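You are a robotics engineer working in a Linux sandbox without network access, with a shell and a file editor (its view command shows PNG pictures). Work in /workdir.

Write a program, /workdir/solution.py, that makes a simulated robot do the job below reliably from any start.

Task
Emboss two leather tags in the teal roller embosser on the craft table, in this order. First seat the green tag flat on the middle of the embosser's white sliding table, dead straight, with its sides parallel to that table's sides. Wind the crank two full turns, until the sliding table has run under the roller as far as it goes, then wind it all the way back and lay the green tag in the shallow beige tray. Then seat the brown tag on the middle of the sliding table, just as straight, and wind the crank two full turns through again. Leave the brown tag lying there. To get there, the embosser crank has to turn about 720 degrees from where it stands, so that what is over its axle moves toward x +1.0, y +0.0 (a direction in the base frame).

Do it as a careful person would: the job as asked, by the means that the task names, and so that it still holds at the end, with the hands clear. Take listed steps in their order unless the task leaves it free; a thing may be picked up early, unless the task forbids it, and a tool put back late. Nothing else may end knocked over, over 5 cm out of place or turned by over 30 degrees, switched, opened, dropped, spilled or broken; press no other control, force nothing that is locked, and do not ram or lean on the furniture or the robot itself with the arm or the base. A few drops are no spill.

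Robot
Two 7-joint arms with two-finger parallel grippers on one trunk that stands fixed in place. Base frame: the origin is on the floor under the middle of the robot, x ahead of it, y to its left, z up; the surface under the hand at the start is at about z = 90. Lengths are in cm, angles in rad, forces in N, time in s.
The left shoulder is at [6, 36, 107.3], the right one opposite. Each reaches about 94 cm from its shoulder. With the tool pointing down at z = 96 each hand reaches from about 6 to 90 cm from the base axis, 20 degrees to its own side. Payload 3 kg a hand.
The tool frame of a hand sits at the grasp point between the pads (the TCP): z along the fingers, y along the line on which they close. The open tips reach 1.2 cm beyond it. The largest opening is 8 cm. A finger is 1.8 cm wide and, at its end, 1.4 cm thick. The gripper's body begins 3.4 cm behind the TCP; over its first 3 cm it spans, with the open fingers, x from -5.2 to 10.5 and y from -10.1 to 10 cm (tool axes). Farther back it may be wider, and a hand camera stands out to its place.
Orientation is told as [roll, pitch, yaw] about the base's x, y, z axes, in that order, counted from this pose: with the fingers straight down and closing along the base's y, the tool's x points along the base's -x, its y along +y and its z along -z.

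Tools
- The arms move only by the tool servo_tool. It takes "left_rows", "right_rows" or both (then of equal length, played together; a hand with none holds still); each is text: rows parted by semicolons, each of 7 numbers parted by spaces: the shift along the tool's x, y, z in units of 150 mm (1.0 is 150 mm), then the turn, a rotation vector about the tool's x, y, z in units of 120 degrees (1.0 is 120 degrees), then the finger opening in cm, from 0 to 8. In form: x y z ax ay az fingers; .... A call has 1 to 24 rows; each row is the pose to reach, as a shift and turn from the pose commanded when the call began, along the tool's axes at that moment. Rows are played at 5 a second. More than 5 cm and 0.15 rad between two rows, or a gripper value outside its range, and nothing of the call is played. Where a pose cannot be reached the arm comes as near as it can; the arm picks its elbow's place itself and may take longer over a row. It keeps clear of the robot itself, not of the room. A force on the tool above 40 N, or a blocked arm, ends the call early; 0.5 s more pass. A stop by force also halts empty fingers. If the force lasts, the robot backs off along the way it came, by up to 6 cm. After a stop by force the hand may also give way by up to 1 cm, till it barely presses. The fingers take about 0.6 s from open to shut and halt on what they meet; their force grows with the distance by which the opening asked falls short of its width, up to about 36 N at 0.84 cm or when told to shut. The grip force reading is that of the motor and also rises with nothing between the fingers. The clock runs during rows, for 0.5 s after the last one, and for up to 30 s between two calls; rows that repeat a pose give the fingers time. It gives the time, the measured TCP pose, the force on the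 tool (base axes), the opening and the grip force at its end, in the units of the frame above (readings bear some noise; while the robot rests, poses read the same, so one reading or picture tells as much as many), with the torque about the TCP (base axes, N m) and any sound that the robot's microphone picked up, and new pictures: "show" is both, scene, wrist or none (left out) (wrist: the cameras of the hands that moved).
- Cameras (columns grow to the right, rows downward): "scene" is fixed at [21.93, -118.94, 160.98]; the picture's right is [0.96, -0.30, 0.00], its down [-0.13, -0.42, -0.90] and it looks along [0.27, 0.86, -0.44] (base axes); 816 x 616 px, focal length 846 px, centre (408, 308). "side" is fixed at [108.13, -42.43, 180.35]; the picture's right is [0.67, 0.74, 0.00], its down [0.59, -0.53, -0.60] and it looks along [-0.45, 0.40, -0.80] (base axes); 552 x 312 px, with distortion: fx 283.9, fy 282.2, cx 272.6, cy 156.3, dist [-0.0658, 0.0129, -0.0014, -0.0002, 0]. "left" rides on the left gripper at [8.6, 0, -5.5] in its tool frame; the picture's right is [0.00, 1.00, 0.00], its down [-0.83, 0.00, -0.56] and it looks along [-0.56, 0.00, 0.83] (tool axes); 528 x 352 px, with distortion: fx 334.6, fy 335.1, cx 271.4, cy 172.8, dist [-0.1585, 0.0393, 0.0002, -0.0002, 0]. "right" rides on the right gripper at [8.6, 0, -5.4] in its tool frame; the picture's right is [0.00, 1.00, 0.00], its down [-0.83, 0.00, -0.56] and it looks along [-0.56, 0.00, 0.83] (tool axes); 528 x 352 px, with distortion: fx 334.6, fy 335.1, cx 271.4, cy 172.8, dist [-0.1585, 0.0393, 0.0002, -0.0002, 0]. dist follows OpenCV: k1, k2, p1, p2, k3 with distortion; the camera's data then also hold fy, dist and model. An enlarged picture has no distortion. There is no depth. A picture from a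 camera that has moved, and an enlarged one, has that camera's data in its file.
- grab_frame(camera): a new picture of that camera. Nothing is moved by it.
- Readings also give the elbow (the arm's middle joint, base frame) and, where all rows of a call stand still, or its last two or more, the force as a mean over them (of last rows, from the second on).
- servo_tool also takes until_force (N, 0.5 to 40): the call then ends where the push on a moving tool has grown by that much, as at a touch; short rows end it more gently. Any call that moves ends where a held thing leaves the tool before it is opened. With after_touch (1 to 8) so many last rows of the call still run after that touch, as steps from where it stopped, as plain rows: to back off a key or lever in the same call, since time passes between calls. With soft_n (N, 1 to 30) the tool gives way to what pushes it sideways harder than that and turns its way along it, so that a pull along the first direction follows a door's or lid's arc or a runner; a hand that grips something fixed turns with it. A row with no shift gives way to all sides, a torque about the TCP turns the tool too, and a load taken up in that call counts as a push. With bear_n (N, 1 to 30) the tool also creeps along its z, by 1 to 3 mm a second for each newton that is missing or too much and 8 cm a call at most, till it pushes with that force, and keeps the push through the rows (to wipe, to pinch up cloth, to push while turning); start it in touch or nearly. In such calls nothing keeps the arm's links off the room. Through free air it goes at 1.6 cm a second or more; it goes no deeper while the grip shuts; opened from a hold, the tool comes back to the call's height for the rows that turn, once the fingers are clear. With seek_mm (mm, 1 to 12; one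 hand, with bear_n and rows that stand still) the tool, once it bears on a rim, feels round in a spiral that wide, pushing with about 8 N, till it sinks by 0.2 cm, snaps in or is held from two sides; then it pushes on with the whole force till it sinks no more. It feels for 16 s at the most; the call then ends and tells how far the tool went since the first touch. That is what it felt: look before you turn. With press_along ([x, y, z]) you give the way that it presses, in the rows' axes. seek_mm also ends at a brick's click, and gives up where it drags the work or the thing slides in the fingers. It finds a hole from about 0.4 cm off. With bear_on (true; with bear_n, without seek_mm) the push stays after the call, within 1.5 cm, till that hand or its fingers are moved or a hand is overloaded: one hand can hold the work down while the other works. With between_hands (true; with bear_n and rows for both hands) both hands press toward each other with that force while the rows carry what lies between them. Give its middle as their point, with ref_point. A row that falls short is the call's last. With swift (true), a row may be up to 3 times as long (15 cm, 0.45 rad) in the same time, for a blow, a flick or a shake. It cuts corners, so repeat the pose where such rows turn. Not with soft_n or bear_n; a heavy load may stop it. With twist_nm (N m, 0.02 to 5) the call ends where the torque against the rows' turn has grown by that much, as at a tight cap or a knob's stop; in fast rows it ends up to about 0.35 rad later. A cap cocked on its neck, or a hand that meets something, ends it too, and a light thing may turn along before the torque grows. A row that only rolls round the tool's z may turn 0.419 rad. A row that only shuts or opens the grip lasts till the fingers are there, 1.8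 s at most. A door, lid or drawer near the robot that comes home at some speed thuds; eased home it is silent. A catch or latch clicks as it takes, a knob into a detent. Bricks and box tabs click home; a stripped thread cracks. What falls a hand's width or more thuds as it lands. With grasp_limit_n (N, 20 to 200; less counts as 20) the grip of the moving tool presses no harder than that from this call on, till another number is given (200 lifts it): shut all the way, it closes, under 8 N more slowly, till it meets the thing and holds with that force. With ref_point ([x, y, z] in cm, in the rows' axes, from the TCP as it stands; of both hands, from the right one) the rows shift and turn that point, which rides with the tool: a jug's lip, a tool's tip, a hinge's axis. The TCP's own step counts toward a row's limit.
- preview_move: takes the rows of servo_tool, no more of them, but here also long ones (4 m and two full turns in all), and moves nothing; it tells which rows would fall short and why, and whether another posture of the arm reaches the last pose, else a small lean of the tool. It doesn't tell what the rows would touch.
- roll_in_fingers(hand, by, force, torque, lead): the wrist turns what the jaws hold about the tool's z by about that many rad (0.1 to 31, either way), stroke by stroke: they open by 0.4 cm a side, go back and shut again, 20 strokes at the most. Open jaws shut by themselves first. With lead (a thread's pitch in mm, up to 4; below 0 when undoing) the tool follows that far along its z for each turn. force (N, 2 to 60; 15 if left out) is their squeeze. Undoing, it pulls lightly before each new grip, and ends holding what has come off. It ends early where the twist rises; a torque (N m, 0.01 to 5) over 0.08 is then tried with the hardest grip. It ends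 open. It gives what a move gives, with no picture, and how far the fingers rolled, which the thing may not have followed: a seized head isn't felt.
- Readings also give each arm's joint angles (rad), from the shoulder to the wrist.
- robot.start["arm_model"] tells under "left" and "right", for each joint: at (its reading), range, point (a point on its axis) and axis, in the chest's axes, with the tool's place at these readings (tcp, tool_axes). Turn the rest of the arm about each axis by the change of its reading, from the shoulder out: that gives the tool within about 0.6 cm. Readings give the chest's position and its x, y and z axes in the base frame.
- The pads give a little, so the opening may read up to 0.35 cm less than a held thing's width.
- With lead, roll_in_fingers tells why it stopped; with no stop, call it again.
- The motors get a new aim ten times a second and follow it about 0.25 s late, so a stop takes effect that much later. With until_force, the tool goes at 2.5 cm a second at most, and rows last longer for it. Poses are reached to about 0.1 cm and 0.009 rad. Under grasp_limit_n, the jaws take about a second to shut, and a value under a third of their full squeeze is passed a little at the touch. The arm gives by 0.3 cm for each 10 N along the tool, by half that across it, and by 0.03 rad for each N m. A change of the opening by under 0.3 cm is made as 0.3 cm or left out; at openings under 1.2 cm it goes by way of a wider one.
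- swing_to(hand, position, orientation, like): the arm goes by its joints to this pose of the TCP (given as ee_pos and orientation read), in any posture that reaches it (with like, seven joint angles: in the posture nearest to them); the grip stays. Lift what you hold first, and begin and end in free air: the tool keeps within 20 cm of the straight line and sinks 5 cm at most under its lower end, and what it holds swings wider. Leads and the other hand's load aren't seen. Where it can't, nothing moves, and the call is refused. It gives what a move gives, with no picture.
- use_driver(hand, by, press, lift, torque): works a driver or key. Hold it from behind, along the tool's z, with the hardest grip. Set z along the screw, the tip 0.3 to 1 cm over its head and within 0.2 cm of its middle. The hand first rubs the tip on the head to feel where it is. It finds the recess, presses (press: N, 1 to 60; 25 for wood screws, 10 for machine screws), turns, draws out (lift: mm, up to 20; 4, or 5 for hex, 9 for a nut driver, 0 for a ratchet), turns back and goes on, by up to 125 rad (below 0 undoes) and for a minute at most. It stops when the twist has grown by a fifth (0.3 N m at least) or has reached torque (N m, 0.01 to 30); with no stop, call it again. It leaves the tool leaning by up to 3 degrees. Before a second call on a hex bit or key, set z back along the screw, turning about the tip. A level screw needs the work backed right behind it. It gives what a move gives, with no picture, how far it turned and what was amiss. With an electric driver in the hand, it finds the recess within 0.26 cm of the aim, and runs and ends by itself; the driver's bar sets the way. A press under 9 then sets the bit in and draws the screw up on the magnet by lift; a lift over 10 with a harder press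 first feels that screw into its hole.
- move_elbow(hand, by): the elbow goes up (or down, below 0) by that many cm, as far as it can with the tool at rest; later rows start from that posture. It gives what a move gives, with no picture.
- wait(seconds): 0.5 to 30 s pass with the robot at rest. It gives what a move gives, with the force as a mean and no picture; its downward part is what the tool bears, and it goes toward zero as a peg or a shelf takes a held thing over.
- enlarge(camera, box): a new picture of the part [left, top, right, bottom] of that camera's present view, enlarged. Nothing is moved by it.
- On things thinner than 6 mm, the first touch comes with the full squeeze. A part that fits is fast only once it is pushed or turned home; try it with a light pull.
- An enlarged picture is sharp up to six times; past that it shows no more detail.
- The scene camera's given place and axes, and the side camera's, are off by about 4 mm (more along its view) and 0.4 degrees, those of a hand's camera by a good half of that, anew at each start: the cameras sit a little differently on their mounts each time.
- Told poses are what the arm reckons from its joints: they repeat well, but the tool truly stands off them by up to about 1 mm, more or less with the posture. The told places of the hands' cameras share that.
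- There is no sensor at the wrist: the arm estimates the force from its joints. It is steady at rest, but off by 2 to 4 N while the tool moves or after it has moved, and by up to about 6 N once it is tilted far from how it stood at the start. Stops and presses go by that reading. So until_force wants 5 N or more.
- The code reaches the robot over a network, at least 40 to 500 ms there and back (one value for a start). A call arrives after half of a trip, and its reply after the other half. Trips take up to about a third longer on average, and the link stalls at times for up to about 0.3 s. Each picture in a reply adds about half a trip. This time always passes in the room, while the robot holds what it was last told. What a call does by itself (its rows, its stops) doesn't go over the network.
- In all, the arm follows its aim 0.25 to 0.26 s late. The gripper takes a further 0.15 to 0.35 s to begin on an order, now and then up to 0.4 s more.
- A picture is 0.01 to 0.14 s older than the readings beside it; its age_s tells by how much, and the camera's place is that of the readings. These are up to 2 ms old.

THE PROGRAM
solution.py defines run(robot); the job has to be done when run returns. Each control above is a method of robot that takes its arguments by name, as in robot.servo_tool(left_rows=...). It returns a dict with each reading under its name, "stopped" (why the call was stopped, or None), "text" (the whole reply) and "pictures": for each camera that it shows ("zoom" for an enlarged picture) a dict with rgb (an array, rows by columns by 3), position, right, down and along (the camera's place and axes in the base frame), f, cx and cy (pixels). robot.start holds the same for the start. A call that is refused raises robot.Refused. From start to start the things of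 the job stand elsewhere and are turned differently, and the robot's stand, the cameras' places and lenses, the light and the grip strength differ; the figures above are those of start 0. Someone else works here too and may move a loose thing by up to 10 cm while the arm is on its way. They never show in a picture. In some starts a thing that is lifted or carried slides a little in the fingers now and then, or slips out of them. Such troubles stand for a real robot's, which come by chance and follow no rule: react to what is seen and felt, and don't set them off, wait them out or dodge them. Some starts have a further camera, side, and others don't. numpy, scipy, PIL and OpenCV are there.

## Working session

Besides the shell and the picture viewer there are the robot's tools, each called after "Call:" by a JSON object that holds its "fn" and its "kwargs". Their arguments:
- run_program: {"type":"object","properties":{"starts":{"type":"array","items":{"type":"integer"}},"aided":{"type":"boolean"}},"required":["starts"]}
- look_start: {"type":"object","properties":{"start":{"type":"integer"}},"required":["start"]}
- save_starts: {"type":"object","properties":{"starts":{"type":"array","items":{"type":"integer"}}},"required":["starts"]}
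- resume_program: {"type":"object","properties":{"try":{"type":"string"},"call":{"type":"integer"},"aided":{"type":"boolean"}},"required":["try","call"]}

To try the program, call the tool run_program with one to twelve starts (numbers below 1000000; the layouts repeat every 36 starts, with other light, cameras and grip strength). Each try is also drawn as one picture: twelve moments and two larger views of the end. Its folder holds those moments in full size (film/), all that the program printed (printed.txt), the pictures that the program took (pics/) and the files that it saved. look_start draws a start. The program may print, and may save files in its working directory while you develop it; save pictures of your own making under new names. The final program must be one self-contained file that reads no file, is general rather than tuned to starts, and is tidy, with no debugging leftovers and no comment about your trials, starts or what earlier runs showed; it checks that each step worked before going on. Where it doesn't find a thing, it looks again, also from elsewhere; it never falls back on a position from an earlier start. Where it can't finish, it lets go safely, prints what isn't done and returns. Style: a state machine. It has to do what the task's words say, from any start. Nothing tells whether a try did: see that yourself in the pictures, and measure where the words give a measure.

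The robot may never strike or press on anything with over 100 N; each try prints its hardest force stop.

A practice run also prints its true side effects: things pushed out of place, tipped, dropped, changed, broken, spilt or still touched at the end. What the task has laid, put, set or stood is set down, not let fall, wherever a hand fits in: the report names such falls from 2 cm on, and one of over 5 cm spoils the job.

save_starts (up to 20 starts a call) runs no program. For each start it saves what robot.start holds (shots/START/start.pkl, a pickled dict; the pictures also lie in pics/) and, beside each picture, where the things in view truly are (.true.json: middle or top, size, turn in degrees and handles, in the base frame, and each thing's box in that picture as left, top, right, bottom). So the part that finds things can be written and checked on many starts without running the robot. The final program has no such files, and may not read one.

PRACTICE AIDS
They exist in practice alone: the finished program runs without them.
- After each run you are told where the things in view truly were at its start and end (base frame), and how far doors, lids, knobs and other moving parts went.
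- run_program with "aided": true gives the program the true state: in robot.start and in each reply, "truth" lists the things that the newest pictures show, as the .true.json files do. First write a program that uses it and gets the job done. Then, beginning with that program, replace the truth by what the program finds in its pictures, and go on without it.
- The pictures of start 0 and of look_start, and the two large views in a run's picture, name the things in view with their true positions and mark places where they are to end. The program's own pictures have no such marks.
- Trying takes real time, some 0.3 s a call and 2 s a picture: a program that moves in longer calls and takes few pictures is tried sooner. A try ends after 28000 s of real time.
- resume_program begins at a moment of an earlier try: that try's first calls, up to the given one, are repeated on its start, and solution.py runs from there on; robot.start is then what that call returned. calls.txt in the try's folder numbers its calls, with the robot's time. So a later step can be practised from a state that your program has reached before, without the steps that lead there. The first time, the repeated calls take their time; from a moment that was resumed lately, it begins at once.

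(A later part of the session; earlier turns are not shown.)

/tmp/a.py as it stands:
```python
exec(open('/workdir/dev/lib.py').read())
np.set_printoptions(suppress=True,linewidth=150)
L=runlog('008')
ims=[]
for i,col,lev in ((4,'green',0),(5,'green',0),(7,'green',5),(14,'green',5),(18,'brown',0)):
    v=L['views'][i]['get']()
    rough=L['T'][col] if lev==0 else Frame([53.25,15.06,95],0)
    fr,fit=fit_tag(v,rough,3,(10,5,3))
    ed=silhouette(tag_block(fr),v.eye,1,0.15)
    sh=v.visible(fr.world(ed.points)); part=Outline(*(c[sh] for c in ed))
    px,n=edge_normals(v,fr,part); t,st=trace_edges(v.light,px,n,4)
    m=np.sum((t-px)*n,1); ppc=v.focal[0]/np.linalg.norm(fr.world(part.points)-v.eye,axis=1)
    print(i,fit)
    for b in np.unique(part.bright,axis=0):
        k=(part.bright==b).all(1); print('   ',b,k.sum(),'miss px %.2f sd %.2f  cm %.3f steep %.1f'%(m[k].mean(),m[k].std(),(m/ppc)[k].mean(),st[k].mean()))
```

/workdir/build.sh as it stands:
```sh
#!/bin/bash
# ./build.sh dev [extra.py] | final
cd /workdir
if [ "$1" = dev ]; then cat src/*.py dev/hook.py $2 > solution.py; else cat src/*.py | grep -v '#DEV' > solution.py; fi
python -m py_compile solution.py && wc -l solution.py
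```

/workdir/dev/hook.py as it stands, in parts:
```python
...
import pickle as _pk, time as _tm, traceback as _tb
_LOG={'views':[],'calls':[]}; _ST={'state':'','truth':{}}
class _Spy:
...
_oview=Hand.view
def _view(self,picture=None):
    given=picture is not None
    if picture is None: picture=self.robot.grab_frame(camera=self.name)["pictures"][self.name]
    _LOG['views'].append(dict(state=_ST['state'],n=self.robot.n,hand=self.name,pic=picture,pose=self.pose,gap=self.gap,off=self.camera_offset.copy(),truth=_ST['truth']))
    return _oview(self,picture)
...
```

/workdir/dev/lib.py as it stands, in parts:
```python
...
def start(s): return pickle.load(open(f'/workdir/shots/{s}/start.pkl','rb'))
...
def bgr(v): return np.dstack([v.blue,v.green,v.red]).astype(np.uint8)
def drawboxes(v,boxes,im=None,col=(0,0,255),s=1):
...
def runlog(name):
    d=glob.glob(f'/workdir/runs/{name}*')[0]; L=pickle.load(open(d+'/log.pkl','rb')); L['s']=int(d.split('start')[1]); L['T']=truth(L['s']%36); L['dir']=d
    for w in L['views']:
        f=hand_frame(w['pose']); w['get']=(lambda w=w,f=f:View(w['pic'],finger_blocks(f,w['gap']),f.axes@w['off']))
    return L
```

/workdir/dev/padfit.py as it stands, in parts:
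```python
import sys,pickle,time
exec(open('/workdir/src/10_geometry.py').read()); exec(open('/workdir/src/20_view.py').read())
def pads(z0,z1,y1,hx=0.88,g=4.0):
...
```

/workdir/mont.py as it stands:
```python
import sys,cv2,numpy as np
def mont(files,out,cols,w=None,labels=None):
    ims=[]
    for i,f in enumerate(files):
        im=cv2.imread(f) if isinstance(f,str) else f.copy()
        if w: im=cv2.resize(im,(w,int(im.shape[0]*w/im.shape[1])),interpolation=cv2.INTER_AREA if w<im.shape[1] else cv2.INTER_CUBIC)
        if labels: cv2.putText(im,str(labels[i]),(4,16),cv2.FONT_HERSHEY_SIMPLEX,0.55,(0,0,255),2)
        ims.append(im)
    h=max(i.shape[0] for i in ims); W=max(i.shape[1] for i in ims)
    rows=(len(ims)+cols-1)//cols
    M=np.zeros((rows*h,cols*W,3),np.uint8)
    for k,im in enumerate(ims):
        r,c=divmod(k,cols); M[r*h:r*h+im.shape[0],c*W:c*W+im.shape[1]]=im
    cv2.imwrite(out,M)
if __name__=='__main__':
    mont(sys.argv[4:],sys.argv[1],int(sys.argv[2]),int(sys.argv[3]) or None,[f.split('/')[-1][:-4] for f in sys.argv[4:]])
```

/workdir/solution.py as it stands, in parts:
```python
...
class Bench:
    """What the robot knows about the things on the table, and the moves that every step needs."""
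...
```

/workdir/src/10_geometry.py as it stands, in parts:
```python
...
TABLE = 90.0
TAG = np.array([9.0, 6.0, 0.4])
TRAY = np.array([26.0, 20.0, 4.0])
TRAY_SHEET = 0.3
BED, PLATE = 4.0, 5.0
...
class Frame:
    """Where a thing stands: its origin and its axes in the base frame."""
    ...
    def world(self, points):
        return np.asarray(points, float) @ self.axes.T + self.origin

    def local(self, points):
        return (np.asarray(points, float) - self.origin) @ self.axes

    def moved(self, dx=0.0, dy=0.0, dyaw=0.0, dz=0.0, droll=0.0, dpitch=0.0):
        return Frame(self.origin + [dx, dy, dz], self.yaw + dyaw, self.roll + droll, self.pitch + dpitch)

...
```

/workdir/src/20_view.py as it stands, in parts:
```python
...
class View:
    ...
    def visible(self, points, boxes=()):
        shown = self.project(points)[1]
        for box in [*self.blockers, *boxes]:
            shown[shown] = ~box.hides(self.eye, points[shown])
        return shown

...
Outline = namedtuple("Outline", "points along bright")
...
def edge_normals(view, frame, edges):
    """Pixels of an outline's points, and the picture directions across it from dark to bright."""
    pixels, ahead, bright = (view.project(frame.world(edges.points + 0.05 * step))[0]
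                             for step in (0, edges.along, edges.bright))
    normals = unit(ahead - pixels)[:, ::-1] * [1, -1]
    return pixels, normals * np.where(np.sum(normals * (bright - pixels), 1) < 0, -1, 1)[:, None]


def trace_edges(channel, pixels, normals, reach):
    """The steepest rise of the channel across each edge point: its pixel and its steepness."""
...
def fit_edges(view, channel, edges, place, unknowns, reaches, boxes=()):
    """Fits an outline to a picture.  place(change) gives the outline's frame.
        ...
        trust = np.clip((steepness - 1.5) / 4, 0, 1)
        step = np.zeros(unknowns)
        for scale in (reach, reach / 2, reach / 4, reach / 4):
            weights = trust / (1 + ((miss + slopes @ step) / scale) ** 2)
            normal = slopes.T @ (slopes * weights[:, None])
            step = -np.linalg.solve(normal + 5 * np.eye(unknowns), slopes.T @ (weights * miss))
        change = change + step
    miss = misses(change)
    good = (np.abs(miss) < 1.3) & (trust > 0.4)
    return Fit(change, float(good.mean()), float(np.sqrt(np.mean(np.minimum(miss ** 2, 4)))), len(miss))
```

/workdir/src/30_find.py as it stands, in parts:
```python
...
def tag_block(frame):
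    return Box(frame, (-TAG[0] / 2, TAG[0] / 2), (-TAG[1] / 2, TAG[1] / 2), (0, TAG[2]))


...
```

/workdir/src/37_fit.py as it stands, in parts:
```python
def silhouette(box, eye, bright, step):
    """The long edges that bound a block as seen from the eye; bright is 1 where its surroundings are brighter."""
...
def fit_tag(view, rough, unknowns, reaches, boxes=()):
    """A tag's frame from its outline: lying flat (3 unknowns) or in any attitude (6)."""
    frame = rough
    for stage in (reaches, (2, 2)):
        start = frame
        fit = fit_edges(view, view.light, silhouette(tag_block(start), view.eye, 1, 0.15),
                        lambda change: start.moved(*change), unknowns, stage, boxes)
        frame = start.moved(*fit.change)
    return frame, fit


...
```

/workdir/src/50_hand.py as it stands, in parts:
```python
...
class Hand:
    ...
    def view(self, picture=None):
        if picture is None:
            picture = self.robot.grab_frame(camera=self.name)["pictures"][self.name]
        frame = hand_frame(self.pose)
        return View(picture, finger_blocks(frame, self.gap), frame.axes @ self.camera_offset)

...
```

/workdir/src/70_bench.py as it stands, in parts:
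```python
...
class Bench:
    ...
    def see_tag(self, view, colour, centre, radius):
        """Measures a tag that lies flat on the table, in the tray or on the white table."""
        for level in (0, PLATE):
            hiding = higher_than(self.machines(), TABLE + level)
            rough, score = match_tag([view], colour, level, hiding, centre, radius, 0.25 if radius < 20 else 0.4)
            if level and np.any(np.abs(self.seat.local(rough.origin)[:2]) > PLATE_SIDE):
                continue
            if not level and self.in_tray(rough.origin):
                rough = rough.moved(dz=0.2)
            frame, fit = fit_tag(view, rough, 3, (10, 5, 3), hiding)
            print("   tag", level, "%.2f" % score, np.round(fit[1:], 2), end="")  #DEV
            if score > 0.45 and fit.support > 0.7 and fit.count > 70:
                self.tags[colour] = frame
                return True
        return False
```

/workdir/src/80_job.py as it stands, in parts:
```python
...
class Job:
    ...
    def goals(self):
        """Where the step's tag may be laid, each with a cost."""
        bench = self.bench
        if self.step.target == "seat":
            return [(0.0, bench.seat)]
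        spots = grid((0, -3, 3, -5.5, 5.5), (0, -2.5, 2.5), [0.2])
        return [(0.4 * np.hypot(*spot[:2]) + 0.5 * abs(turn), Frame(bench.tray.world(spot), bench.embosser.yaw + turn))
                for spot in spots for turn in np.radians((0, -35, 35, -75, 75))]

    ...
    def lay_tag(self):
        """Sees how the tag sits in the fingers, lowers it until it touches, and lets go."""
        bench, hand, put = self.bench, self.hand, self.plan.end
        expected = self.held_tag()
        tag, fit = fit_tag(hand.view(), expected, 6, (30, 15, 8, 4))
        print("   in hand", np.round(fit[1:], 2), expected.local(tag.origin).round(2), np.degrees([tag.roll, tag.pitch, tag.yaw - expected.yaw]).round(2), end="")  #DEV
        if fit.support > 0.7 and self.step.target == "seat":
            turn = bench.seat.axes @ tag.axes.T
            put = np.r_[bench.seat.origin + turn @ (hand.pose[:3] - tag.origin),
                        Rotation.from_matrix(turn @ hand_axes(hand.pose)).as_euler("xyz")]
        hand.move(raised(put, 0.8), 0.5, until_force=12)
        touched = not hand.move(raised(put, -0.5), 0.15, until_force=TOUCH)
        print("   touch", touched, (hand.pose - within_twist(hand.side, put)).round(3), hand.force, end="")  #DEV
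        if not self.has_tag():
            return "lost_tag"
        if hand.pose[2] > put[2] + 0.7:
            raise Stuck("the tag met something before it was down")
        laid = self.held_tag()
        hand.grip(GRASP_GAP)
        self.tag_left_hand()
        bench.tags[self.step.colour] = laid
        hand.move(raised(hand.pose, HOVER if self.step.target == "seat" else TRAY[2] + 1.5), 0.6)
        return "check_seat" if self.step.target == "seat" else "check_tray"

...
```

```bash
cd /workdir && python - <<'E'
import re
def sub(f,a,b,n=1):
    s=open(f).read(); assert s.count(a)>=1,(f,a); open(f,'w').write(s.replace(a,b) if n==0 else s.replace(a,b,n))
sub('src/10_geometry.py','TRAY_SHEET = 0.3','TRAY_SHEET, TRAY_FLOOR = 0.3, 0.4')
sub('src/10_geometry.py','TAG = np.array([9.0, 6.0, 0.4])','TAG, TAG_BEVEL = np.array([9.0, 6.0, 0.4]), 0.03')
sub('src/70_bench.py','rough = rough.moved(dz=0.2)','rough = rough.moved(dz=TRAY_FLOOR)')
sub('src/80_job.py','(0, -2.5, 2.5), [0.2])','(0, -2.5, 2.5), [TRAY_FLOOR])')
sub('src/37_fit.py','''        fit = fit_edges(view, view.light, silhouette(tag_block(start), view.eye, 1, 0.15),
                        lambda change: start.moved(*change), unknowns, stage, boxes)''','''        edges = silhouette(tag_block(start), view.eye, 1, 0.15)
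        edges.points[:] -= TAG_BEVEL * edges.bright * (edges.bright[:, 2:] > 0)
        fit = fit_edges(view, view.light, edges, lambda change: start.moved(*change), unknowns, stage, boxes)''')
sub('src/20_view.py','''    good = (np.abs(miss) < 1.3) & (trust > 0.4)''','''    allowed = np.maximum(1.3, 0.07 * view.focal[0] / np.linalg.norm(frame.world(part.points) - view.eye, axis=1))
    good = (np.abs(miss) < allowed) & (trust > 0.4)''')
E
cat >> /tmp/a.py <<'E'
for i,col in ((6,'g'),(15,'g'),(19,'b')):
    w=L['views'][i]; v=w['get'](); p=w['pose']
    off={6:1.2,15:0,19:0}[i]
    ex=Frame([p[0]+off,p[1],p[2]-1.2],p[5]); fr,fit=fit_tag(v,ex,6,(30,15,8,4)); print(i,ex.local(fr.origin).round(3),np.degrees([fr.roll,fr.pitch,fr.yaw-ex.yaw]).round(2),fit[1:])
E
python /tmp/a.py | grep -v '^   '; ls shots/11/pics; python - <<'E'
import json
for t in json.load(open('/workdir/shots/11/pics/000_scene.true.json'))['things']: print({k:v for k,v in t.items() if k!='box'})
E
```

```text
4 Fit(change=array([ 0.0007792 , -0.00035621, -0.00043011]), support=1.0, scatter=0.2610294494469403, count=180)
5 Fit(change=array([-0.00176844, -0.00132699,  0.00001978]), support=1.0, scatter=0.31364383577452565, count=180)
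7 Fit(change=array([ 0.00051791, -0.00050436,  0.00002939]), support=1.0, scatter=0.2437071444632872, count=180)
14 Fit(change=array([0.00051401, 0.0001215 , 0.00013003]), support=1.0, scatter=0.3446392697671858, count=180)
18 Fit(change=array([0.00188276, 0.00009959, 0.00017211]), support=1.0, scatter=0.3529198264748879, count=180)
6 [-0.02  -0.019 -0.021] [-0.41  0.33 -0.01] (1.0, 0.2499585526177906, 98)
15 [ 0.033 -0.028 -0.057] [-0.15 -0.31  0.04] (1.0, 0.19696185568500413, 141)
19 [-0.018 -0.026 -0.041] [-0.06  0.5   0.  ] (0.75177304964539, 1.005325924464702, 141)
000_left.json
000_left.png
000_left.true.json
000_right.json
000_right.png
000_right.true.json
000_scene.json
000_scene.png
000_scene.true.json
000_side.json
000_side.png
000_side.true.json
{'name': 'leather tag', 'centre': [51.8, 34.4, 90.2], 'size': [6.0, 9.0, 0.4], 'yaw': 120.0, 'tilt': 0, 'foot_top_z': [90.0, 90.4]}
{'name': 'embosser table', 'top': [53.5, 15.0, 95.0], 'size': [12.0, 10.4], 'yaw': -90.0}
{'name': 'embosser crank', 'centre': [65.0, 0.3, 105.3], 'handles': [[65.0, -2.0, 107.5]], 'moves': 'turns', 'axis': [0.0, 1.0, 0.0], 'pivot': [65.0, 3.0, 101.0], 'now': 0.0, 'shut_open': [0.0, 720.0]}
{'name': 'finished work tray', 'top': [68.4, -8.7, 90.2], 'size': [24.4, 18.4], 'yaw': 179.0}
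{'name': 'leather tag', 'centre': [43.8, 49.1, 90.2], 'size': [6.0, 9.0, 0.4], 'yaw': 91.0, 'tilt': 0, 'foot_top_z': [90.0, 90.4]}
{'name': 'embosser yoke', 'centre': [65.0, 15.0, 101.2], 'moves': 'slides', 'axis': [0.0, 0.0, 1.0], 'now': -0.0, 'shut_open': [0.0, 0.8]}
{'name': 'embosser roller', 'centre': [65.0, 15.0, 97.8], 'moves': 'turns', 'axis': [0.0, -1.0, 0.0], 'pivot': [65.0, 15.0, 97.8], 'now': 0.0, 'shut_open': [0.0, 360.0]}
{'name': 'finished work tray', 'centre': [68.4, -8.7, 92.0], 'size': [26.0, 20.0, 4.0], 'yaw': 179.0, 'tilt': 0, 'foot_top_z': [90.0, 94.0]}
{'name': 'embosser table', 'centre': [58.3, 15.0, 94.5], 'moves': 'slides', 'axis': [1.0, 0.0, 0.0], 'now': 0.0, 'shut_open': [0.0, 16.0]}
{'name': 'badge press ram', 'centre': [59.0, -42.0, 105.1], 'moves': 'slides', 'axis': [0.0, 0.0, -1.0], 'now': -0.0, 'shut_open': [0.0, 5.0]}
{'name': 'badge press lever', 'centre': [59.2, -48.1, 127.0], 'handles': [[56.8, -50.5, 136.7]], 'moves': 'turns', 'axis': [0.0, -1.0, 0.0], 'pivot': [62.0, -42.0, 115.7], 'now': -0.0, 'shut_open': [0.0, 65.0]}
```

```bash
cd /workdir && cat >> /tmp/a.py <<'E'
im=drawboxes(v,[tag_block(fr)],s=2); cv2.imwrite('v/a.png',np.vstack([im[250:],cv2.resize(bgr(v),None,fx=2,fy=2)[250:]])[:,200:860])
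ed=silhouette(tag_block(fr),v.eye,1,0.15)
sh=v.visible(fr.world(ed.points)); part=Outline(*(c[sh] for c in ed))
px,n=edge_normals(v,fr,part); t,st=trace_edges(v.light,px,n,4)
m=np.sum((t-px)*n,1)
for b in np.unique(part.bright,axis=0):
    k=(part.bright==b).all(1); print('>',b,k.sum(),'miss px %.2f sd %.2f steep %.1f'%(m[k].mean(),m[k].std(),st[k].mean()))
E
python /tmp/a.py | grep '^>'
```

```text
> [-1.  0. -1.] 35 miss px 0.02 sd 0.15 steep 11.5
> [ 0. -1.  1.] 34 miss px -1.33 sd 0.26 steep 20.2
> [0. 1. 1.] 35 miss px -1.30 sd 0.30 steep 19.3
> [1. 0. 1.] 35 miss px -0.01 sd 3.47 steep 0.1
```

View /workdir/v/a.png

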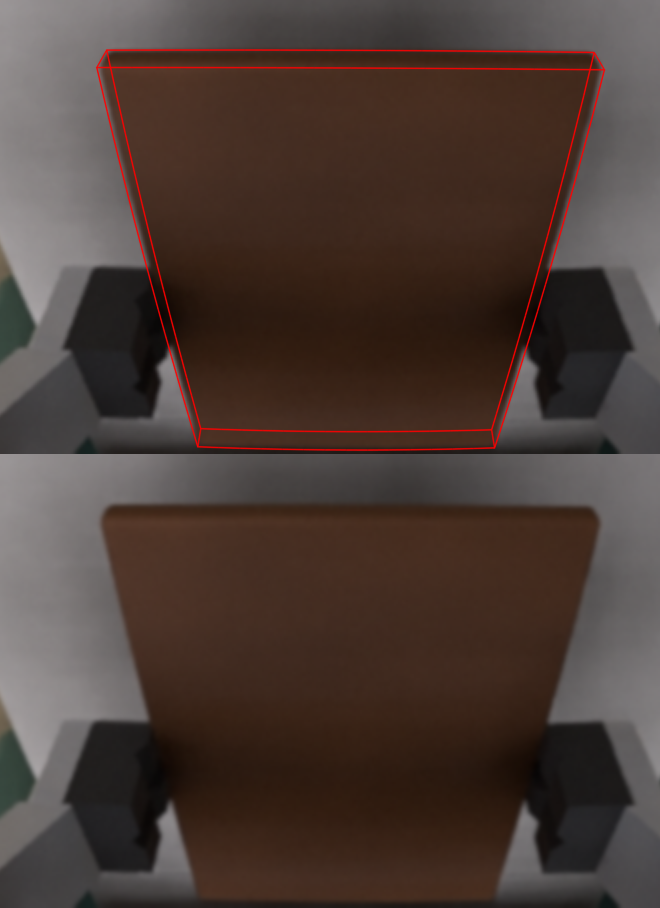

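```bash
cd /workdir && sed -i 's/if fit.support > 0.7 and self.step.target == "seat":/if fit.support > 0.6 and self.step.target == "seat":/' src/80_job.py && python - <<'E'
s=open('dev/hook.py').read()
s=s.replace("_LOG={'views'","""import builtins as _bi
_TR=open('trace.txt','w')
def print(*a,**k):
    k.pop('flush',None); _bi.print(*a,file=_TR,flush=True,**k); t=' '.join(map(str,a)).strip()
    if any(w in t for w in('!!','Setback','Not done','END ','not in the fingers')): _bi.print(t[:230])
np.set_printoptions(suppress=True,linewidth=200)
_LOG={'views'""",1)
s=s.replace("def _view(self","""_orv=Bench.room_views
def _view(self""")
open('dev/hook.py','w').write(s)
E
cp solution.py /tmp/old.py; ./build.sh dev
```

```text
1503 solution.py
```

Call:
{"fn": "run_program", "kwargs": {"starts": [0,34,2,12,13,27]}}

```text
start 0: the program ran to its end; ended at 368 s after 121 calls; force stops 0; side effects: none; picture: runs/009_start0/film.png
truly, at the start (base frame, cm): leather tag middle [68.8, 26.2, 90.2], turned 60.0 degrees; embosser table top [58.5, 0.0, 95.0], turned -90.0 degrees; embosser crank middle [70.0, -14.7, 105.3], turned to 0.0 degrees (shut 0.0, open 720.0); finished work tray top [62.4, -29.5, 90.2], turned -158.0 degrees; leather tag middle [51.1, 36.2, 90.2], turned -179.0 degrees; badge press ram middle [64.0, -57.0, 105.1], slid to -0.0 (shut 0.0, open 5.0); finished work tray middle [62.4, -29.5, 92.0], turned -158.0 degrees; badge press lever middle [64.2, -63.1, 127.0], turned to -0.0 degrees (shut 0.0, open 65.0); embosser yoke middle [70.0, 0.0, 101.2], slid to -0.0 (shut 0.0, open 0.8); embosser roller middle [70.0, 0.0, 97.8], turned to 0.0 degrees (shut 0.0, open 360.0); embosser table middle [63.3, 0.0, 94.5], slid to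 0.0 (shut 0.0, open 16.0)
truly, at the end (base frame, cm): leather tag middle [62.8, -30.2, 90.6], turned 114.0 degrees; embosser table top [74.5, 0.0, 95.0], turned -90.0 degrees; embosser crank middle [70.0, -14.7, 105.3], turned to 720.0 degrees (shut 0.0, open 720.0); finished work tray top [62.6, -29.8, 90.2], turned -157.0 degrees; leather tag middle [74.4, -0.1, 95.2], turned -89.0 degrees; badge press lever middle [64.2, -63.1, 127.0], turned to -0.0 degrees (shut 0.0, open 65.0); badge press ram middle [64.0, -57.0, 105.1], slid to -0.0 (shut 0.0, open 5.0)
truly, parts that move: embosser crank turns from 0 (shut) to 720 (open) degrees: 0 at the start, 0 to 720 on the way, 720 at the end; badge press ram slides from 0 (shut) to 50 (open) mm: -0 at the start, -0 to -0 on the way, -0 at the end; badge press lever turns from 0 (shut) to 65 (open) degrees: -0 at the start, -0 to -0 on the way, -0 at the end; embosser yoke slides from 0 (shut) to 8 (open) mm: -0 at the start, -0 to 0.6 on the way, 0.6 at the end; embosser roller turns from 0 (shut) to 360 (open) degrees: 0 at the start, -2.4 to 217.5 on the way, 217.3 at the end; embosser table slides from 0 (shut) to 160 (open) mm: 0 at the start, 0 to 160 on the way, 160 at the end; craft pen drawer slides from 0 (shut) to 368 (open) mm: 0 at the start, 0 to 0 on the way, 0 at the end
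END calls 121 t 368.1 max elbow dev 7.3 cpu 17

start 34: the program ran to its end; ended at 305 s after 117 calls; force stops 0; side effects: none; picture: runs/009_start34/film.png
truly, at the start (base frame, cm): leather tag middle [72.0, 58.9, 90.2], turned 146.0 degrees; embosser table top [53.5, 35.0, 95.0], turned -90.0 degrees; embosser crank middle [65.0, 20.2, 105.3], turned to 0.0 degrees (shut 0.0, open 720.0); finished work tray top [77.6, 6.2, 90.2], turned -154.0 degrees; leather tag middle [58.7, 62.9, 90.2], turned -71.0 degrees; badge press lever middle [59.2, -28.1, 127.0], turned to -0.0 degrees (shut 0.0, open 65.0); badge press ram middle [59.0, -22.0, 105.1], slid to -0.0 (shut 0.0, open 5.0); embosser yoke middle [65.0, 35.0, 101.2], slid to -0.0 (shut 0.0, open 0.8); embosser table middle [58.3, 35.0, 94.5], slid to 0.0 (shut 0.0, open 16.0); finished work tray middle [77.6, 6.2, 92.0], turned -154.0 degrees; embosser roller middle [65.0, 35.0, 97.8], turned to 0.0 degrees (shut 0.0, open 360.0)
truly, at the end (base frame, cm): leather tag middle [53.5, 35.0, 95.2], turned 90.0 degrees; embosser table top [53.5, 35.0, 95.0], turned -90.0 degrees; embosser crank middle [65.0, 20.2, 105.3], turned to 0.5 degrees (shut 0.0, open 720.0); finished work tray top [79.5, 5.3, 90.2], turned -154.0 degrees; leather tag middle [58.7, 62.9, 90.2], turned -71.0 degrees; badge press lever middle [59.2, -28.1, 127.0], turned to -0.0 degrees (shut 0.0, open 65.0); embosser yoke middle [65.0, 35.0, 101.2], slid to -0.0 (shut 0.0, open 0.8); badge press ram middle [59.0, -22.0, 105.1], slid to -0.0 (shut 0.0, open 5.0); badge blank middle [45.0, -44.0, 90.6], turned -90.0 degrees; embosser table middle [58.3, 35.0, 94.5], slid to 0.01 (shut 0.0, open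 16.0); embosser roller middle [65.0, 35.0, 97.8], turned to -2.3 degrees (shut 0.0, open 360.0); badge blank middle [54.0, -44.0, 90.6], turned -90.0 degrees; badge blank middle [63.0, -44.0, 90.6], turned -90.0 degrees
truly, parts that move: embosser crank turns from 0 (shut) to 720 (open) degrees: 0 at the start, 0 to 720 on the way, 0.5 at the end; badge press lever turns from 0 (shut) to 65 (open) degrees: -0 at the start, -0 to -0 on the way, -0 at the end; badge press ram slides from 0 (shut) to 50 (open) mm: -0 at the start, -0 to -0 on the way, -0 at the end; embosser yoke slides from 0 (shut) to 8 (open) mm: -0 at the start, -0 to 0.6 on the way, -0 at the end; embosser table slides from 0 (shut) to 160 (open) mm: 0 at the start, 0 to 160 on the way, 0.1 at the end; embosser roller turns from 0 (shut) to 360 (open) degrees: 0 at the start, -2.3 to 220 on the way, -2.3 at the end; craft pen drawer slides from 0 (shut) to 368 (open) mm: 0 at the start, 0 to 0 on the way, 0 at the end
Setback in carry_tag: no clear way for the left hand
Setback in carry_tag: no clear way for the left hand
Setback in carry_tag: no clear way for the left hand
Setback in carry_tag: no clear way for the left hand
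Setback in carry_tag: no clear way for the left hand
Not done: lay the green tag in the tray.
Not done: seat the brown tag on the sliding table.
Not done: wind the brown tag through.
Not done: put the tray back where it stood.
END calls 117 t 304.8 max elbow dev 7.0 cpu 17

start 2: the program ran to its end; ended at 432 s after 153 calls; force stops 0; side effects: none; picture: runs/009_start2/film.png
truly, at the start (base frame, cm): leather tag middle [76.0, -36.8, 90.2], turned -179.0 degrees; embosser table top [48.4, -34.3, 95.0], turned -135.0 degrees; embosser crank middle [46.2, -52.8, 105.3], turned to 0.0 degrees (shut 0.0, open 720.0); finished work tray top [38.6, -66.0, 90.2], turned -8.0 degrees; leather tag middle [54.8, -10.4, 90.2], turned -132.0 degrees; embosser yoke middle [56.6, -42.4, 101.2], slid to -0.0 (shut 0.0, open 0.8); embosser roller middle [56.6, -42.4, 97.8], turned to 0.0 degrees (shut 0.0, open 360.0); embosser table middle [51.8, -37.7, 94.5], slid to 0.0 (shut 0.0, open 16.0); finished work tray middle [38.6, -66.0, 92.0], turned -8.0 degrees; badge press ram middle [12.0, -78.5, 105.1], slid to -0.0 (shut 0.0, open 5.0); badge press lever middle [7.9, -82.9, 127.0], turned to -0.0 degrees (shut 0.0, open 65.0)
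truly, at the end (base frame, cm): leather tag middle [38.6, -65.6, 90.6], turned -98.0 degrees; embosser table top [59.7, -45.6, 95.0], turned -135.0 degrees; embosser crank middle [46.1, -52.7, 105.3], turned to 718.0 degrees (shut 0.0, open 720.0); finished work tray top [38.5, -65.2, 90.2], turned -7.0 degrees; leather tag middle [59.7, -45.6, 95.2], turned -135.0 degrees; embosser yoke middle [56.6, -42.4, 101.3], slid to 0.06 (shut 0.0, open 0.8); embosser roller middle [56.6, -42.4, 97.9], turned to 218.2 degrees (shut 0.0, open 360.0); embosser table middle [63.1, -48.9, 94.5], slid to 15.96 (shut 0.0, open 16.0); finished work tray middle [38.5, -65.2, 92.0], turned -7.0 degrees
truly, parts that move: embosser crank turns from 0 (shut) to 720 (open) degrees: 0 at the start, 0 to 720 on the way, 718 at the end; embosser yoke slides from 0 (shut) to 8 (open) mm: -0 at the start, -0 to 0.6 on the way, 0.6 at the end; embosser roller turns from 0 (shut) to 360 (open) degrees: 0 at the start, -2.1 to 218.7 on the way, 218.2 at the end; embosser table slides from 0 (shut) to 160 (open) mm: 0 at the start, 0 to 160 on the way, 159.6 at the end; badge press ram slides from 0 (shut) to 50 (open) mm: -0 at the start, -0 to -0 on the way, -0 at the end; badge press lever turns from 0 (shut) to 65 (open) degrees: -0 at the start, -0 to -0 on the way, -0 at the end; craft pen drawer slides from 0 (shut) to 368 (open) mm: 0 at the start, 0 to 0 on the way, 0 at the end
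!!STOP 25 stopped in row 7 (right hand): the held thing left the tool; the commanded pose is now the measured one [ 79.   -36.97 101.44   0.     0.    -1.55] [-0.8, -1.0, -3.1]
The tag is not in the fingers.
!!STOP 37 stopped in row 14 (right hand): the held thing left the tool; the commanded pose is now the measured one [ 77.46 -36.99 110.89   0.    -0.    -1.51] [-0.1, -0.8, -1.7]
The tag is not in the fingers.
END calls 153 t 432.2 max elbow dev 10.8 cpu 20

start 12: the program ran to its end; ended at 222 s after 95 calls; force stops 0; side effects: none; picture: runs/009_start12/film.png
truly, at the start (base frame, cm): leather tag middle [86.1, -1.0, 90.2], turned 14.0 degrees; embosser table top [62.6, -20.1, 95.0], turned -135.0 degrees; embosser crank middle [60.3, -38.7, 105.3], turned to 0.0 degrees (shut 0.0, open 720.0); finished work tray top [64.2, -57.8, 90.2], turned -5.0 degrees; leather tag middle [78.2, 9.9, 90.2], turned -81.0 degrees; embosser yoke middle [70.7, -28.3, 101.2], slid to -0.0 (shut 0.0, open 0.8); badge press ram middle [26.2, -64.3, 105.1], slid to -0.0 (shut 0.0, open 5.0); embosser roller middle [70.7, -28.3, 97.8], turned to 0.0 degrees (shut 0.0, open 360.0); badge press lever middle [22.0, -68.8, 127.0], turned to -0.0 degrees (shut 0.0, open 65.0); embosser table middle [65.9, -23.5, 94.5], slid to 0.0 (shut 0.0, open 16.0); finished work tray middle [64.2, -57.8, 92.0], turned -5.0 degrees
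truly, at the end (base frame, cm): leather tag middle [78.4, -6.6, 90.2], turned -59.0 degrees; embosser table top [62.6, -20.1, 95.0], turned -135.0 degrees; embosser crank middle [60.3, -38.7, 105.3], turned to 0.0 degrees (shut 0.0, open 720.0); finished work tray top [64.2, -57.8, 90.2], turned -5.0 degrees; leather tag middle [78.2, 9.9, 90.2], turned -81.0 degrees; badge press lever middle [22.0, -68.8, 127.0], turned to -0.0 degrees (shut 0.0, open 65.0); badge press ram middle [26.2, -64.3, 105.1], slid to -0.0 (shut 0.0, open 5.0); embosser yoke middle [70.7, -28.3, 101.2], slid to -0.0 (shut 0.0, open 0.8); finished work tray middle [64.2, -57.8, 92.0], turned -5.0 degrees; embosser roller middle [70.7, -28.3, 97.8], turned to 0.0 degrees (shut 0.0, open 360.0)
truly, parts that move: embosser crank turns from 0 (shut) to 720 (open) degrees: 0 at the start, 0 to 0 on the way, 0 at the end; embosser yoke slides from 0 (shut) to 8 (open) mm: -0 at the start, -0 to -0 on the way, -0 at the end; badge press ram slides from 0 (shut) to 50 (open) mm: -0 at the start, -0 to -0 on the way, -0 at the end; embosser roller turns from 0 (shut) to 360 (open) degrees: 0 at the start, 0 to 0 on the way, 0 at the end; badge press lever turns from 0 (shut) to 65 (open) degrees: -0 at the start, -0 to -0 on the way, -0 at the end; embosser table slides from 0 (shut) to 160 (open) mm: 0 at the start, 0 to 0 on the way, 0 at the end; craft pen drawer slides from 0 (shut) to 368 (open) mm: 0 at the start, 0 to 0 on the way, 0 at the end
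!!STOP 37 stopped in row 3 (right hand): the held thing left the tool; the commanded pose is now the measured one [ 64.75 -13.31 105.85  -0.     0.     0.42] [-1.3, 1.2, -1.7]
The tag is not in the fingers.
Setback in pick_tag: no clear way for the right hand
Setback in carry_tag: no clear way for the right hand
Setback in carry_tag: no clear way for the right hand
Setback in carry_tag: no clear way for the right hand
Setback in carry_tag: no clear way for the right hand
Not done: seat the green tag on the sliding table.
Not done: wind the green tag through.
Not done: wind the sliding table back.
Not done: lay the green tag in the tray.
Not done: seat the brown tag on the sliding table.
Not done: wind the brown tag through.
Not done: put the tray back where it stood.
END calls 95 t 221.6 max elbow dev 8.5 cpu 15

start 13: the program ran to its end; ended at 443 s after 157 calls; force stops 0; side effects: none; picture: runs/009_start13/film.png
truly, at the start (base frame, cm): leather tag middle [78.9, 10.5, 90.2], turned 33.0 degrees; embosser table top [73.5, -5.0, 95.0], turned -90.0 degrees; embosser crank middle [85.0, -19.7, 105.3], turned to 0.0 degrees (shut 0.0, open 720.0); finished work tray top [67.7, -32.1, 90.2], turned 141.0 degrees; leather tag middle [64.9, 21.8, 90.2], turned 165.0 degrees; badge press lever middle [79.2, -68.1, 127.0], turned to -0.0 degrees (shut 0.0, open 65.0); finished work tray middle [67.7, -32.1, 92.0], turned 141.0 degrees; badge press ram middle [79.0, -62.0, 105.1], slid to -0.0 (shut 0.0, open 5.0)
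truly, at the end (base frame, cm): leather tag middle [67.8, -32.2, 90.6], turned 101.0 degrees; embosser table top [89.5, -5.0, 95.0], turned -90.0 degrees; embosser crank middle [85.0, -19.7, 105.3], turned to 720.0 degrees (shut 0.0, open 720.0); finished work tray top [67.6, -31.9, 90.2], turned 141.0 degrees; leather tag middle [89.5, -5.0, 95.2], turned 90.0 degrees; badge press lever middle [79.2, -68.1, 127.0], turned to -0.0 degrees (shut 0.0, open 65.0); badge press ram middle [79.0, -62.0, 105.1], slid to -0.0 (shut 0.0, open 5.0)
truly, parts that move: embosser crank turns from 0 (shut) to 720 (open) degrees: 0 at the start, 0 to 720 on the way, 720 at the end; badge press lever turns from 0 (shut) to 65 (open) degrees: -0 at the start, -0 to -0 on the way, -0 at the end; badge press ram slides from 0 (shut) to 50 (open) mm: -0 at the start, -0 to -0 on the way, -0 at the end; embosser yoke slides from 0 (shut) to 8 (open) mm: -0 at the start, -0 to 0.6 on the way, 0.6 at the end; embosser table slides from 0 (shut) to 160 (open) mm: 0 at the start, 0 to 160 on the way, 160 at the end; embosser roller turns from 0 (shut) to 360 (open) degrees: 0 at the start, -2.5 to 221.4 on the way, 219.8 at the end; craft pen drawer slides from 0 (shut) to 368 (open) mm: 0 at the start, 0 to 0 on the way, 0 at the end
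END calls 157 t 442.8 max elbow dev 7.4 cpu 21

start 27: the program ran to its end; ended at 296 s after 118 calls; force stops 0; side effects: ready tray was pushed out of place; picture: runs/009_start27/film.png
truly, at the start (base frame, cm): leather tag middle [76.6, 24.7, 90.2], turned -168.0 degrees; embosser table top [58.5, 0.0, 95.0], turned -90.0 degrees; embosser crank middle [70.0, -14.7, 105.3], turned to 0.0 degrees (shut 0.0, open 720.0); finished work tray top [73.7, -30.3, 90.2], turned 82.0 degrees; leather tag middle [44.1, 34.8, 90.2], turned -9.0 degrees; embosser yoke middle [70.0, 0.0, 101.2], slid to -0.0 (shut 0.0, open 0.8); embosser roller middle [70.0, 0.0, 97.8], turned to 0.0 degrees (shut 0.0, open 360.0); embosser table middle [63.3, 0.0, 94.5], slid to 0.0 (shut 0.0, open 16.0)
truly, at the end (base frame, cm): leather tag middle [58.5, 0.0, 95.2], turned -90.0 degrees; embosser table top [58.5, 0.0, 95.0], turned -90.0 degrees; embosser crank middle [70.0, -14.7, 105.3], turned to 0.2 degrees (shut 0.0, open 720.0); finished work tray top [88.1, -30.3, 90.2], turned 82.0 degrees; leather tag middle [44.1, 34.8, 90.2], turned -9.0 degrees; badge press lever middle [64.2, -63.1, 127.0], turned to -0.0 degrees (shut 0.0, open 65.0); badge press ram middle [64.0, -57.0, 105.1], slid to -0.0 (shut 0.0, open 5.0)
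truly, parts that move: embosser crank turns from 0 (shut) to 720 (open) degrees: 0 at the start, 0 to 720 on the way, 0.2 at the end; embosser yoke slides from 0 (shut) to 8 (open) mm: -0 at the start, -0 to 0.6 on the way, -0 at the end; embosser roller turns from 0 (shut) to 360 (open) degrees: 0 at the start, -2.5 to 220.5 on the way, -2.5 at the end; embosser table slides from 0 (shut) to 160 (open) mm: 0 at the start, 0 to 160 on the way, 0 at the end; badge press lever turns from 0 (shut) to 65 (open) degrees: -0 at the start, -0 to -0 on the way, -0 at the end; badge press ram slides from 0 (shut) to 50 (open) mm: -0 at the start, -0 to -0 on the way, -0 at the end; craft pen drawer slides from 0 (shut) to 368 (open) mm: 0 at the start, 0 to 0 on the way, 0 at the end
Setback in carry_tag: no clear way for the right hand
Setback in carry_tag: no clear way for the right hand
Setback in carry_tag: no clear way for the right hand
Setback in carry_tag: no clear way for the right hand
Setback in carry_tag: no clear way for the right hand
Not done: lay the green tag in the tray.
Not done: seat the brown tag on the sliding table.
Not done: wind the brown tag through.
Not done: put the tray back where it stood.
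END calls 118 t 296.4 max elbow dev 6.1 cpu 18
```

```bash
cd /workdir; sed -n '/wind the sliding table back/,/Setback/p' runs/009_start34/trace.txt | cut -c1-230; echo ----; head -32 runs/009_start12/trace.txt | cut -c1-230; echo ---;  sed -n '/wind the sliding table back/,/Setback/p' runs/009_start27/trace.txt | cut -c1-230
```

```text
[check_wind c51 t174]   travel 0.1Done: wind the sliding table back.

[find_tag c54 t180]   tray score 0.88   tag 0 0.18 [ 0.87  0.36 55.  ]   tag 5.0 0.87 [  1.     0.18 180.  ]
    E [64.98, 35.03, 90.0, 0.27] press [66.3, -21.3, 90.0, 1.5] tray [79.17, 5.63, 90.0, 26.0] {'green': [53.43, 34.99, 95.0, 0.13], 'brown': [58.47, 62.53, 90.0, 20.0]}
[pick_tag c58 t190]   tag 0 0.08 [ 0. inf  0.]   tag 5.0 0.89 [  1.     0.34 180.  ]   touch True [0.   0.05 0.  ] [ 0.1 -0.4 -0.6]
[carry_tag c65 t203]Setback in carry_tag: no clear way for the left hand
----

[survey c0 t0]   plate [  1.     0.17 197.  ]   tray score 0.89Done: find the embosser, the tray and the tags.

    E [70.73, -28.08, 90.0, -44.87] press [35.0, -72.7, 90.0, 66.0] tray [63.93, -57.48, 90.0, 175.0] {'green': [86.23, -1.08, 90.0, 105.0], 'brown': [78.23, 9.92, 90.0, 10.0]}
[find_tag c5 t12]   tag 0 1.00 [  1.     0.29 180.  ]
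    E [70.73, -28.08, 90.0, -44.87] press [35.0, -72.7, 90.0, 66.0] tray [63.93, -57.48, 90.0, 175.0] {'green': [86.07, -0.95, 90.0, 103.76], 'brown': [78.23, 9.92, 90.0, 10.0]}
[pick_tag c7 t20]
[drag_tag c7 t20]
[find_tag c14 t42]   tag 0 1.00 [  1.     0.68 180.  ]
    E [70.73, -28.08, 90.0, -44.87] press [35.0, -72.7, 90.0, 66.0] tray [63.93, -57.48, 90.0, 175.0] {'green': [76.06, -0.83, 90.0, 104.23], 'brown': [78.23, 9.92, 90.0, 10.0]}
[pick_tag c18 t54]   tag 0 1.00 [  1.     0.33 180.  ]
[pick_tag c22 t66]   tag 0 1.00 [  1.     0.45 180.  ]
[pick_tag c26 t79]   tag 0 1.00 [  1.     0.62 180.  ]   touch True [-0.01  0.01  0.03] [-0.7  0.2 -0.9]
[carry_tag c35 t100]
  !!STOP 37 stopped in row 3 (right hand): the held thing left the tool; the commanded pose is now the measured one [ 64.75 -13.31 105.85  -0.     0.     0.42] [-1.3, 1.2, -1.7]

[lost_tag c38 t107]The tag is not in the fingers.

[find_tag c39 t109]   tag 0 0.98 [  1.     0.37 180.  ]
    E [70.73, -28.08, 90.0, -44.87] press [35.0, -72.7, 90.0, 66.0] tray [63.93, -57.48, 90.0, 175.0] {'green': [78.28, -6.26, 90.0, 30.99], 'brown': [78.23, 9.92, 90.0, 10.0]}
[pick_tag c41 t111]Setback in pick_tag: no clear way for the right hand

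[recover c41 t111]
[find_tag c43 t115]   tag 0 1.00 [  1.     0.48 180.  ]
    E [70.73, -28.08, 90.0, -44.87] press [35.0, -72.7, 90.0, 66.0] tray [63.93, -57.48, 90.0, 175.0] {'green': [78.43, -6.2, 90.0, 31.19], 'brown': [78.23, 9.92, 90.0, 10.0]}
[pick_tag c46 t122]   tag 0 1.00 [  1.     0.68 180.  ]   touch True [-0.01 -0.    0.02] [-0.5  2.2 -0.1]
[carry_tag c53 t134]Setback in carry_tag: no clear way for the right hand

[recover c53 t134]
[find_tag c56 t141]   tag 0 1.00 [  1.     0.45 180.  ]
    E [70.73, -28.08, 90.0, -44.87] press [35.0, -72.7, 90.0, 66.0] tray [63.93, -57.48, 90.0, 175.0] {'green': [78.48, -6.29, 90.0, 31.03], 'brown': [78.23, 9.92, 90.0, 10.0]}
[pick_tag c58 t144]   tag 0 1.00 [  1.     0.72 180.  ]   touch True [-0.03 -0.06  0.03] [-2.1  0.4 -0.2]
---
[check_wind c52 t179]   travel 0.1Done: wind the sliding table back.

[find_tag c55 t184]   tray score 0.88   tag 0 0.17 [ 0.76  0.23 55.  ]   tag 5.0 0.85 [  1.     0.22 180.  ]
    E [69.92, 0.09, 90.0, 0.09] press [71.0, -56.7, 90.0, 1.5] tray [87.71, -30.44, 90.0, 82.0] {'green': [58.33, -0.12, 95.0, -0.34], 'brown': [44.41, 33.96, 90.0, 80.0]}
[pick_tag c59 t193]   tag 0 0.10 [ 0. inf  0.]   tag 5.0 0.88 [  1.     0.37 180.  ]   touch True [0.01 0.02 0.03] [0.6 1.2 3.5]
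[carry_tag c66 t204]Setback in carry_tag: no clear way for the right hand
```

```bash
cd /workdir && head -24 runs/009_start2/trace.txt | grep -v '^    E' | cut -c1-200; sed -n 14,40p runs/009_start2/calls.txt | cut -c1-150; cat > /tmp/a.py <<'E'
exec(open('/workdir/dev/lib.py').read())
np.set_printoptions(suppress=True,linewidth=150)
for name,n in (('009_start2',(17,40)),('009_start12',(30,54)),('009_start34',(62,66)),('009_start27',(63,67))):
    L=runlog(name); print(name)
    for c in L['calls']:
        if n[0]<=c['n']<=n[1] and (c['gap']<7 or c['stop']): print('  ',c['n'],c['state'],c['h'],c['pose'].round(2),c['gap'],c['F'],(c['stop'] or '')[:40],c['t'])
E
python /tmp/a.py
```

```text
[survey c0 t0]   plate [  1.     0.18 197.  ]   tray score 0.89Done: find the embosser, the tray and the tags.

[find_tag c5 t14]   tag 0 1.00 [  1.     0.34 180.  ]
[pick_tag c7 t22]
[drag_tag c7 t22]
[find_tag c13 t40]   tag 0 0.99 [  1.     0.42 180.  ]
[pick_tag c17 t57]   tag 0 1.00 [  1.     0.93 180.  ]   touch True [-0.02 -0.    0.09] [0.3 0.4 0. ]
[carry_tag c24 t69]
  !!STOP 25 stopped in row 7 (right hand): the held thing left the tool; the commanded pose is now the measured one [ 79.   -36.97 101.44   0.     0.    -1.55] [-0.8, -1.0, -3.1]

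[lost_tag c26 t72]The tag is not in the fingers.

[find_tag c27 t74]   tag 0 1.00 [  1.    0.5 180. ]
[pick_tag c29 t76]   tag 0 1.00 [  1.     0.73 180.  ]   touch True [ 0.04 -0.06  0.06] [-0.4 -0.4 -1.8]
[carry_tag c36 t88]
  !!STOP 37 stopped in row 14 (right hand): the held thing left the tool; the commanded pose is now the measured one [ 77.46 -36.99 110.89   0.    -0.    -1.51] [-0.1, -0.8, -1.7]

[lost_tag c38 t94]The tag is not in the fingers.

14 46.1 s servo_tool
15 51.3 s servo_tool
16 56.6 s servo_tool
17 56.8 s grab_frame
18 60.1 s servo_tool
19 60.3 s grab_frame
20 61.8 s servo_tool
21 64.6 s servo_tool
22 65.5 s servo_tool
23 67.3 s servo_tool
24 69.0 s servo_tool
25 71.0 s servo_tool
26 72.5 s servo_tool
27 74.0 s servo_tool
28 75.9 s servo_tool
29 76.0 s grab_frame
30 79.4 s servo_tool
31 79.6 s grab_frame
32 81.1 s servo_tool
33 83.8 s servo_tool
34 84.6 s servo_tool
35 86.5 s servo_tool
36 88.2 s servo_tool
37 92.1 s servo_tool
38 93.5 s servo_tool
39 95.0 s servo_tool
40 96.9 s servo_tool
009_start2
   17 carry_tag left [58.46  0.03 98.67  0.    0.    0.01] 5.89 [-1.7, 1.0, -1.5]  45.2
   19 lay_tag left [58.47 -0.14 97.15 -0.   -0.   -0.  ] 5.89 [-0.8, -0.4, -0.8]  46.7
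   20 lay_tag left [58.48 -0.04 96.33 -0.01 -0.01 -0.01] 5.89 [-0.2, 0.0, -0.8] stopped in row 9 (left hand): the force  49.2
   28 clear_tray right [ 62.87 -33.29  96.39   0.     0.     1.43] 4.5 [0.4, 1.7, 2.5]  68.6
   29 clear_tray right [ 62.79 -33.18  92.73   0.     0.     1.43] 4.5 [1.6, 0.7, 1.2]  71.0
   30 clear_tray right [ 62.76 -33.21  92.74   0.     0.     1.44] 0.3 [1.4, 0.5, 0.9]  74.3
   31 clear_tray right [ 70.3  -33.26  92.79   0.     0.     1.43] 0.3 [-1.5, 1.6, 1.0]  78.7
   32 clear_tray right [ 77.73 -33.24  92.8    0.    -0.     1.43] 0.3 [-1.5, 0.2, 0.5]  83.1
   33 clear_tray right [ 77.74 -33.26  92.9    0.    -0.     1.43] 3.01 [-1.0, 0.8, 0.5]  84.9
   34 clear_tray right [ 77.75 -33.24  96.41   0.    -0.     1.43] 3.01 [1.0, 0.7, -1.2]  86.7
   37 take_crank right [ 69.95 -19.25 110.83   0.    -0.     1.57] 4.96 [1.6, 0.5, 0.2]  95.5
   38 take_crank right [ 69.99 -19.29 105.44   0.    -0.     1.57] 4.96 [0.8, 2.3, 1.6]  98.9
   39 take_crank right [ 69.98 -19.28 105.54   0.    -0.     1.57] 0.91 [0.7, 2.3, 0.7]  100.6
   40 wind right [ 70.24 -19.4   92.45   0.     0.01   1.57] 0.91 [3.5, 0.4, 0.9]  109.2
009_start12
   32 pick_tag right [76.14 -1.01 91.23  0.    0.    1.82] 7.68 [-0.7, 0.2, -0.9] stopped in row 10 (right hand): the forc 95.6
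   34 pick_tag right [76.13 -1.03 91.32  0.    0.    1.82] 5.89 [-1.7, -0.5, -1.7]  98.1
   35 pick_tag right [76.12 -1.03 93.84  0.    0.    1.82] 5.89 [-1.4, 0.4, -2.4]  99.7
   36 carry_tag right [ 65.18 -12.05 105.81   0.01   0.     0.66] 5.89 [-0.7, 1.5, -0.9]  105.1
   37 carry_tag right [ 64.75 -13.31 105.85  -0.     0.     0.42] 4.29 [-1.3, 1.2, -1.7] stopped in row 3 (right hand): the held  106.0
   38 carry_tag right [ 64.78 -13.29 105.82  -0.     0.01   0.43] 0.0 [-2.0, -0.4, -1.6]  107.4
   50 pick_tag right [78.39 -6.26 91.22  0.   -0.   -2.6 ] 7.68 [-0.5, 2.2, -0.1] stopped in row 10 (right hand): the forc 129.4
   52 pick_tag right [78.39 -6.26 91.22  0.   -0.   -2.6 ] 5.89 [-0.3, 2.3, -0.8]  132.0
   53 pick_tag right [78.39 -6.23 93.83  0.    0.   -2.6 ] 5.89 [0.1, -2.1, -2.9]  133.5
   54 recover right [78.4  -6.27 91.25  0.    0.   -2.6 ] 5.89 [-0.8, -0.3, 1.1] stopped in row 12 (right hand): the forc 137.5
009_start34
   62 pick_tag left [52.21 35.05 96.2   0.   -0.    0.  ] 7.7 [0.1, -0.4, -0.6] stopped in row 9 (left hand): the force  197.9
   64 pick_tag left [52.21 35.03 96.32  0.   -0.    0.  ] 5.88 [0.2, -0.1, -0.2]  200.8
   65 pick_tag left [52.16 35.04 98.85  0.   -0.    0.  ] 5.88 [0.3, 0.4, -1.0]  202.6
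   66 recover left [52.25 34.99 96.33  0.   -0.    0.  ] 5.88 [-1.0, -0.4, -0.5] stopped in row 12 (left hand): the force 206.2
009_start27
   63 pick_tag right [57.28 -0.08 96.23  0.   -0.01 -0.  ] 7.95 [0.6, 1.2, 3.5] stopped in row 10 (right hand): the forc 200.0
   65 pick_tag right [57.28 -0.08 96.33  0.   -0.01 -0.  ] 5.89 [0.2, 1.6, 2.4]  202.5
   66 pick_tag right [57.28 -0.12 98.84  0.   -0.01 -0.  ] 5.89 [-0.5, 1.0, -1.4]  204.1
   67 recover right [57.29 -0.1  96.31  0.   -0.01 -0.  ] 5.89 [-0.7, 0.8, 3.5] stopped in row 12 (right hand): the forc 207.5
```

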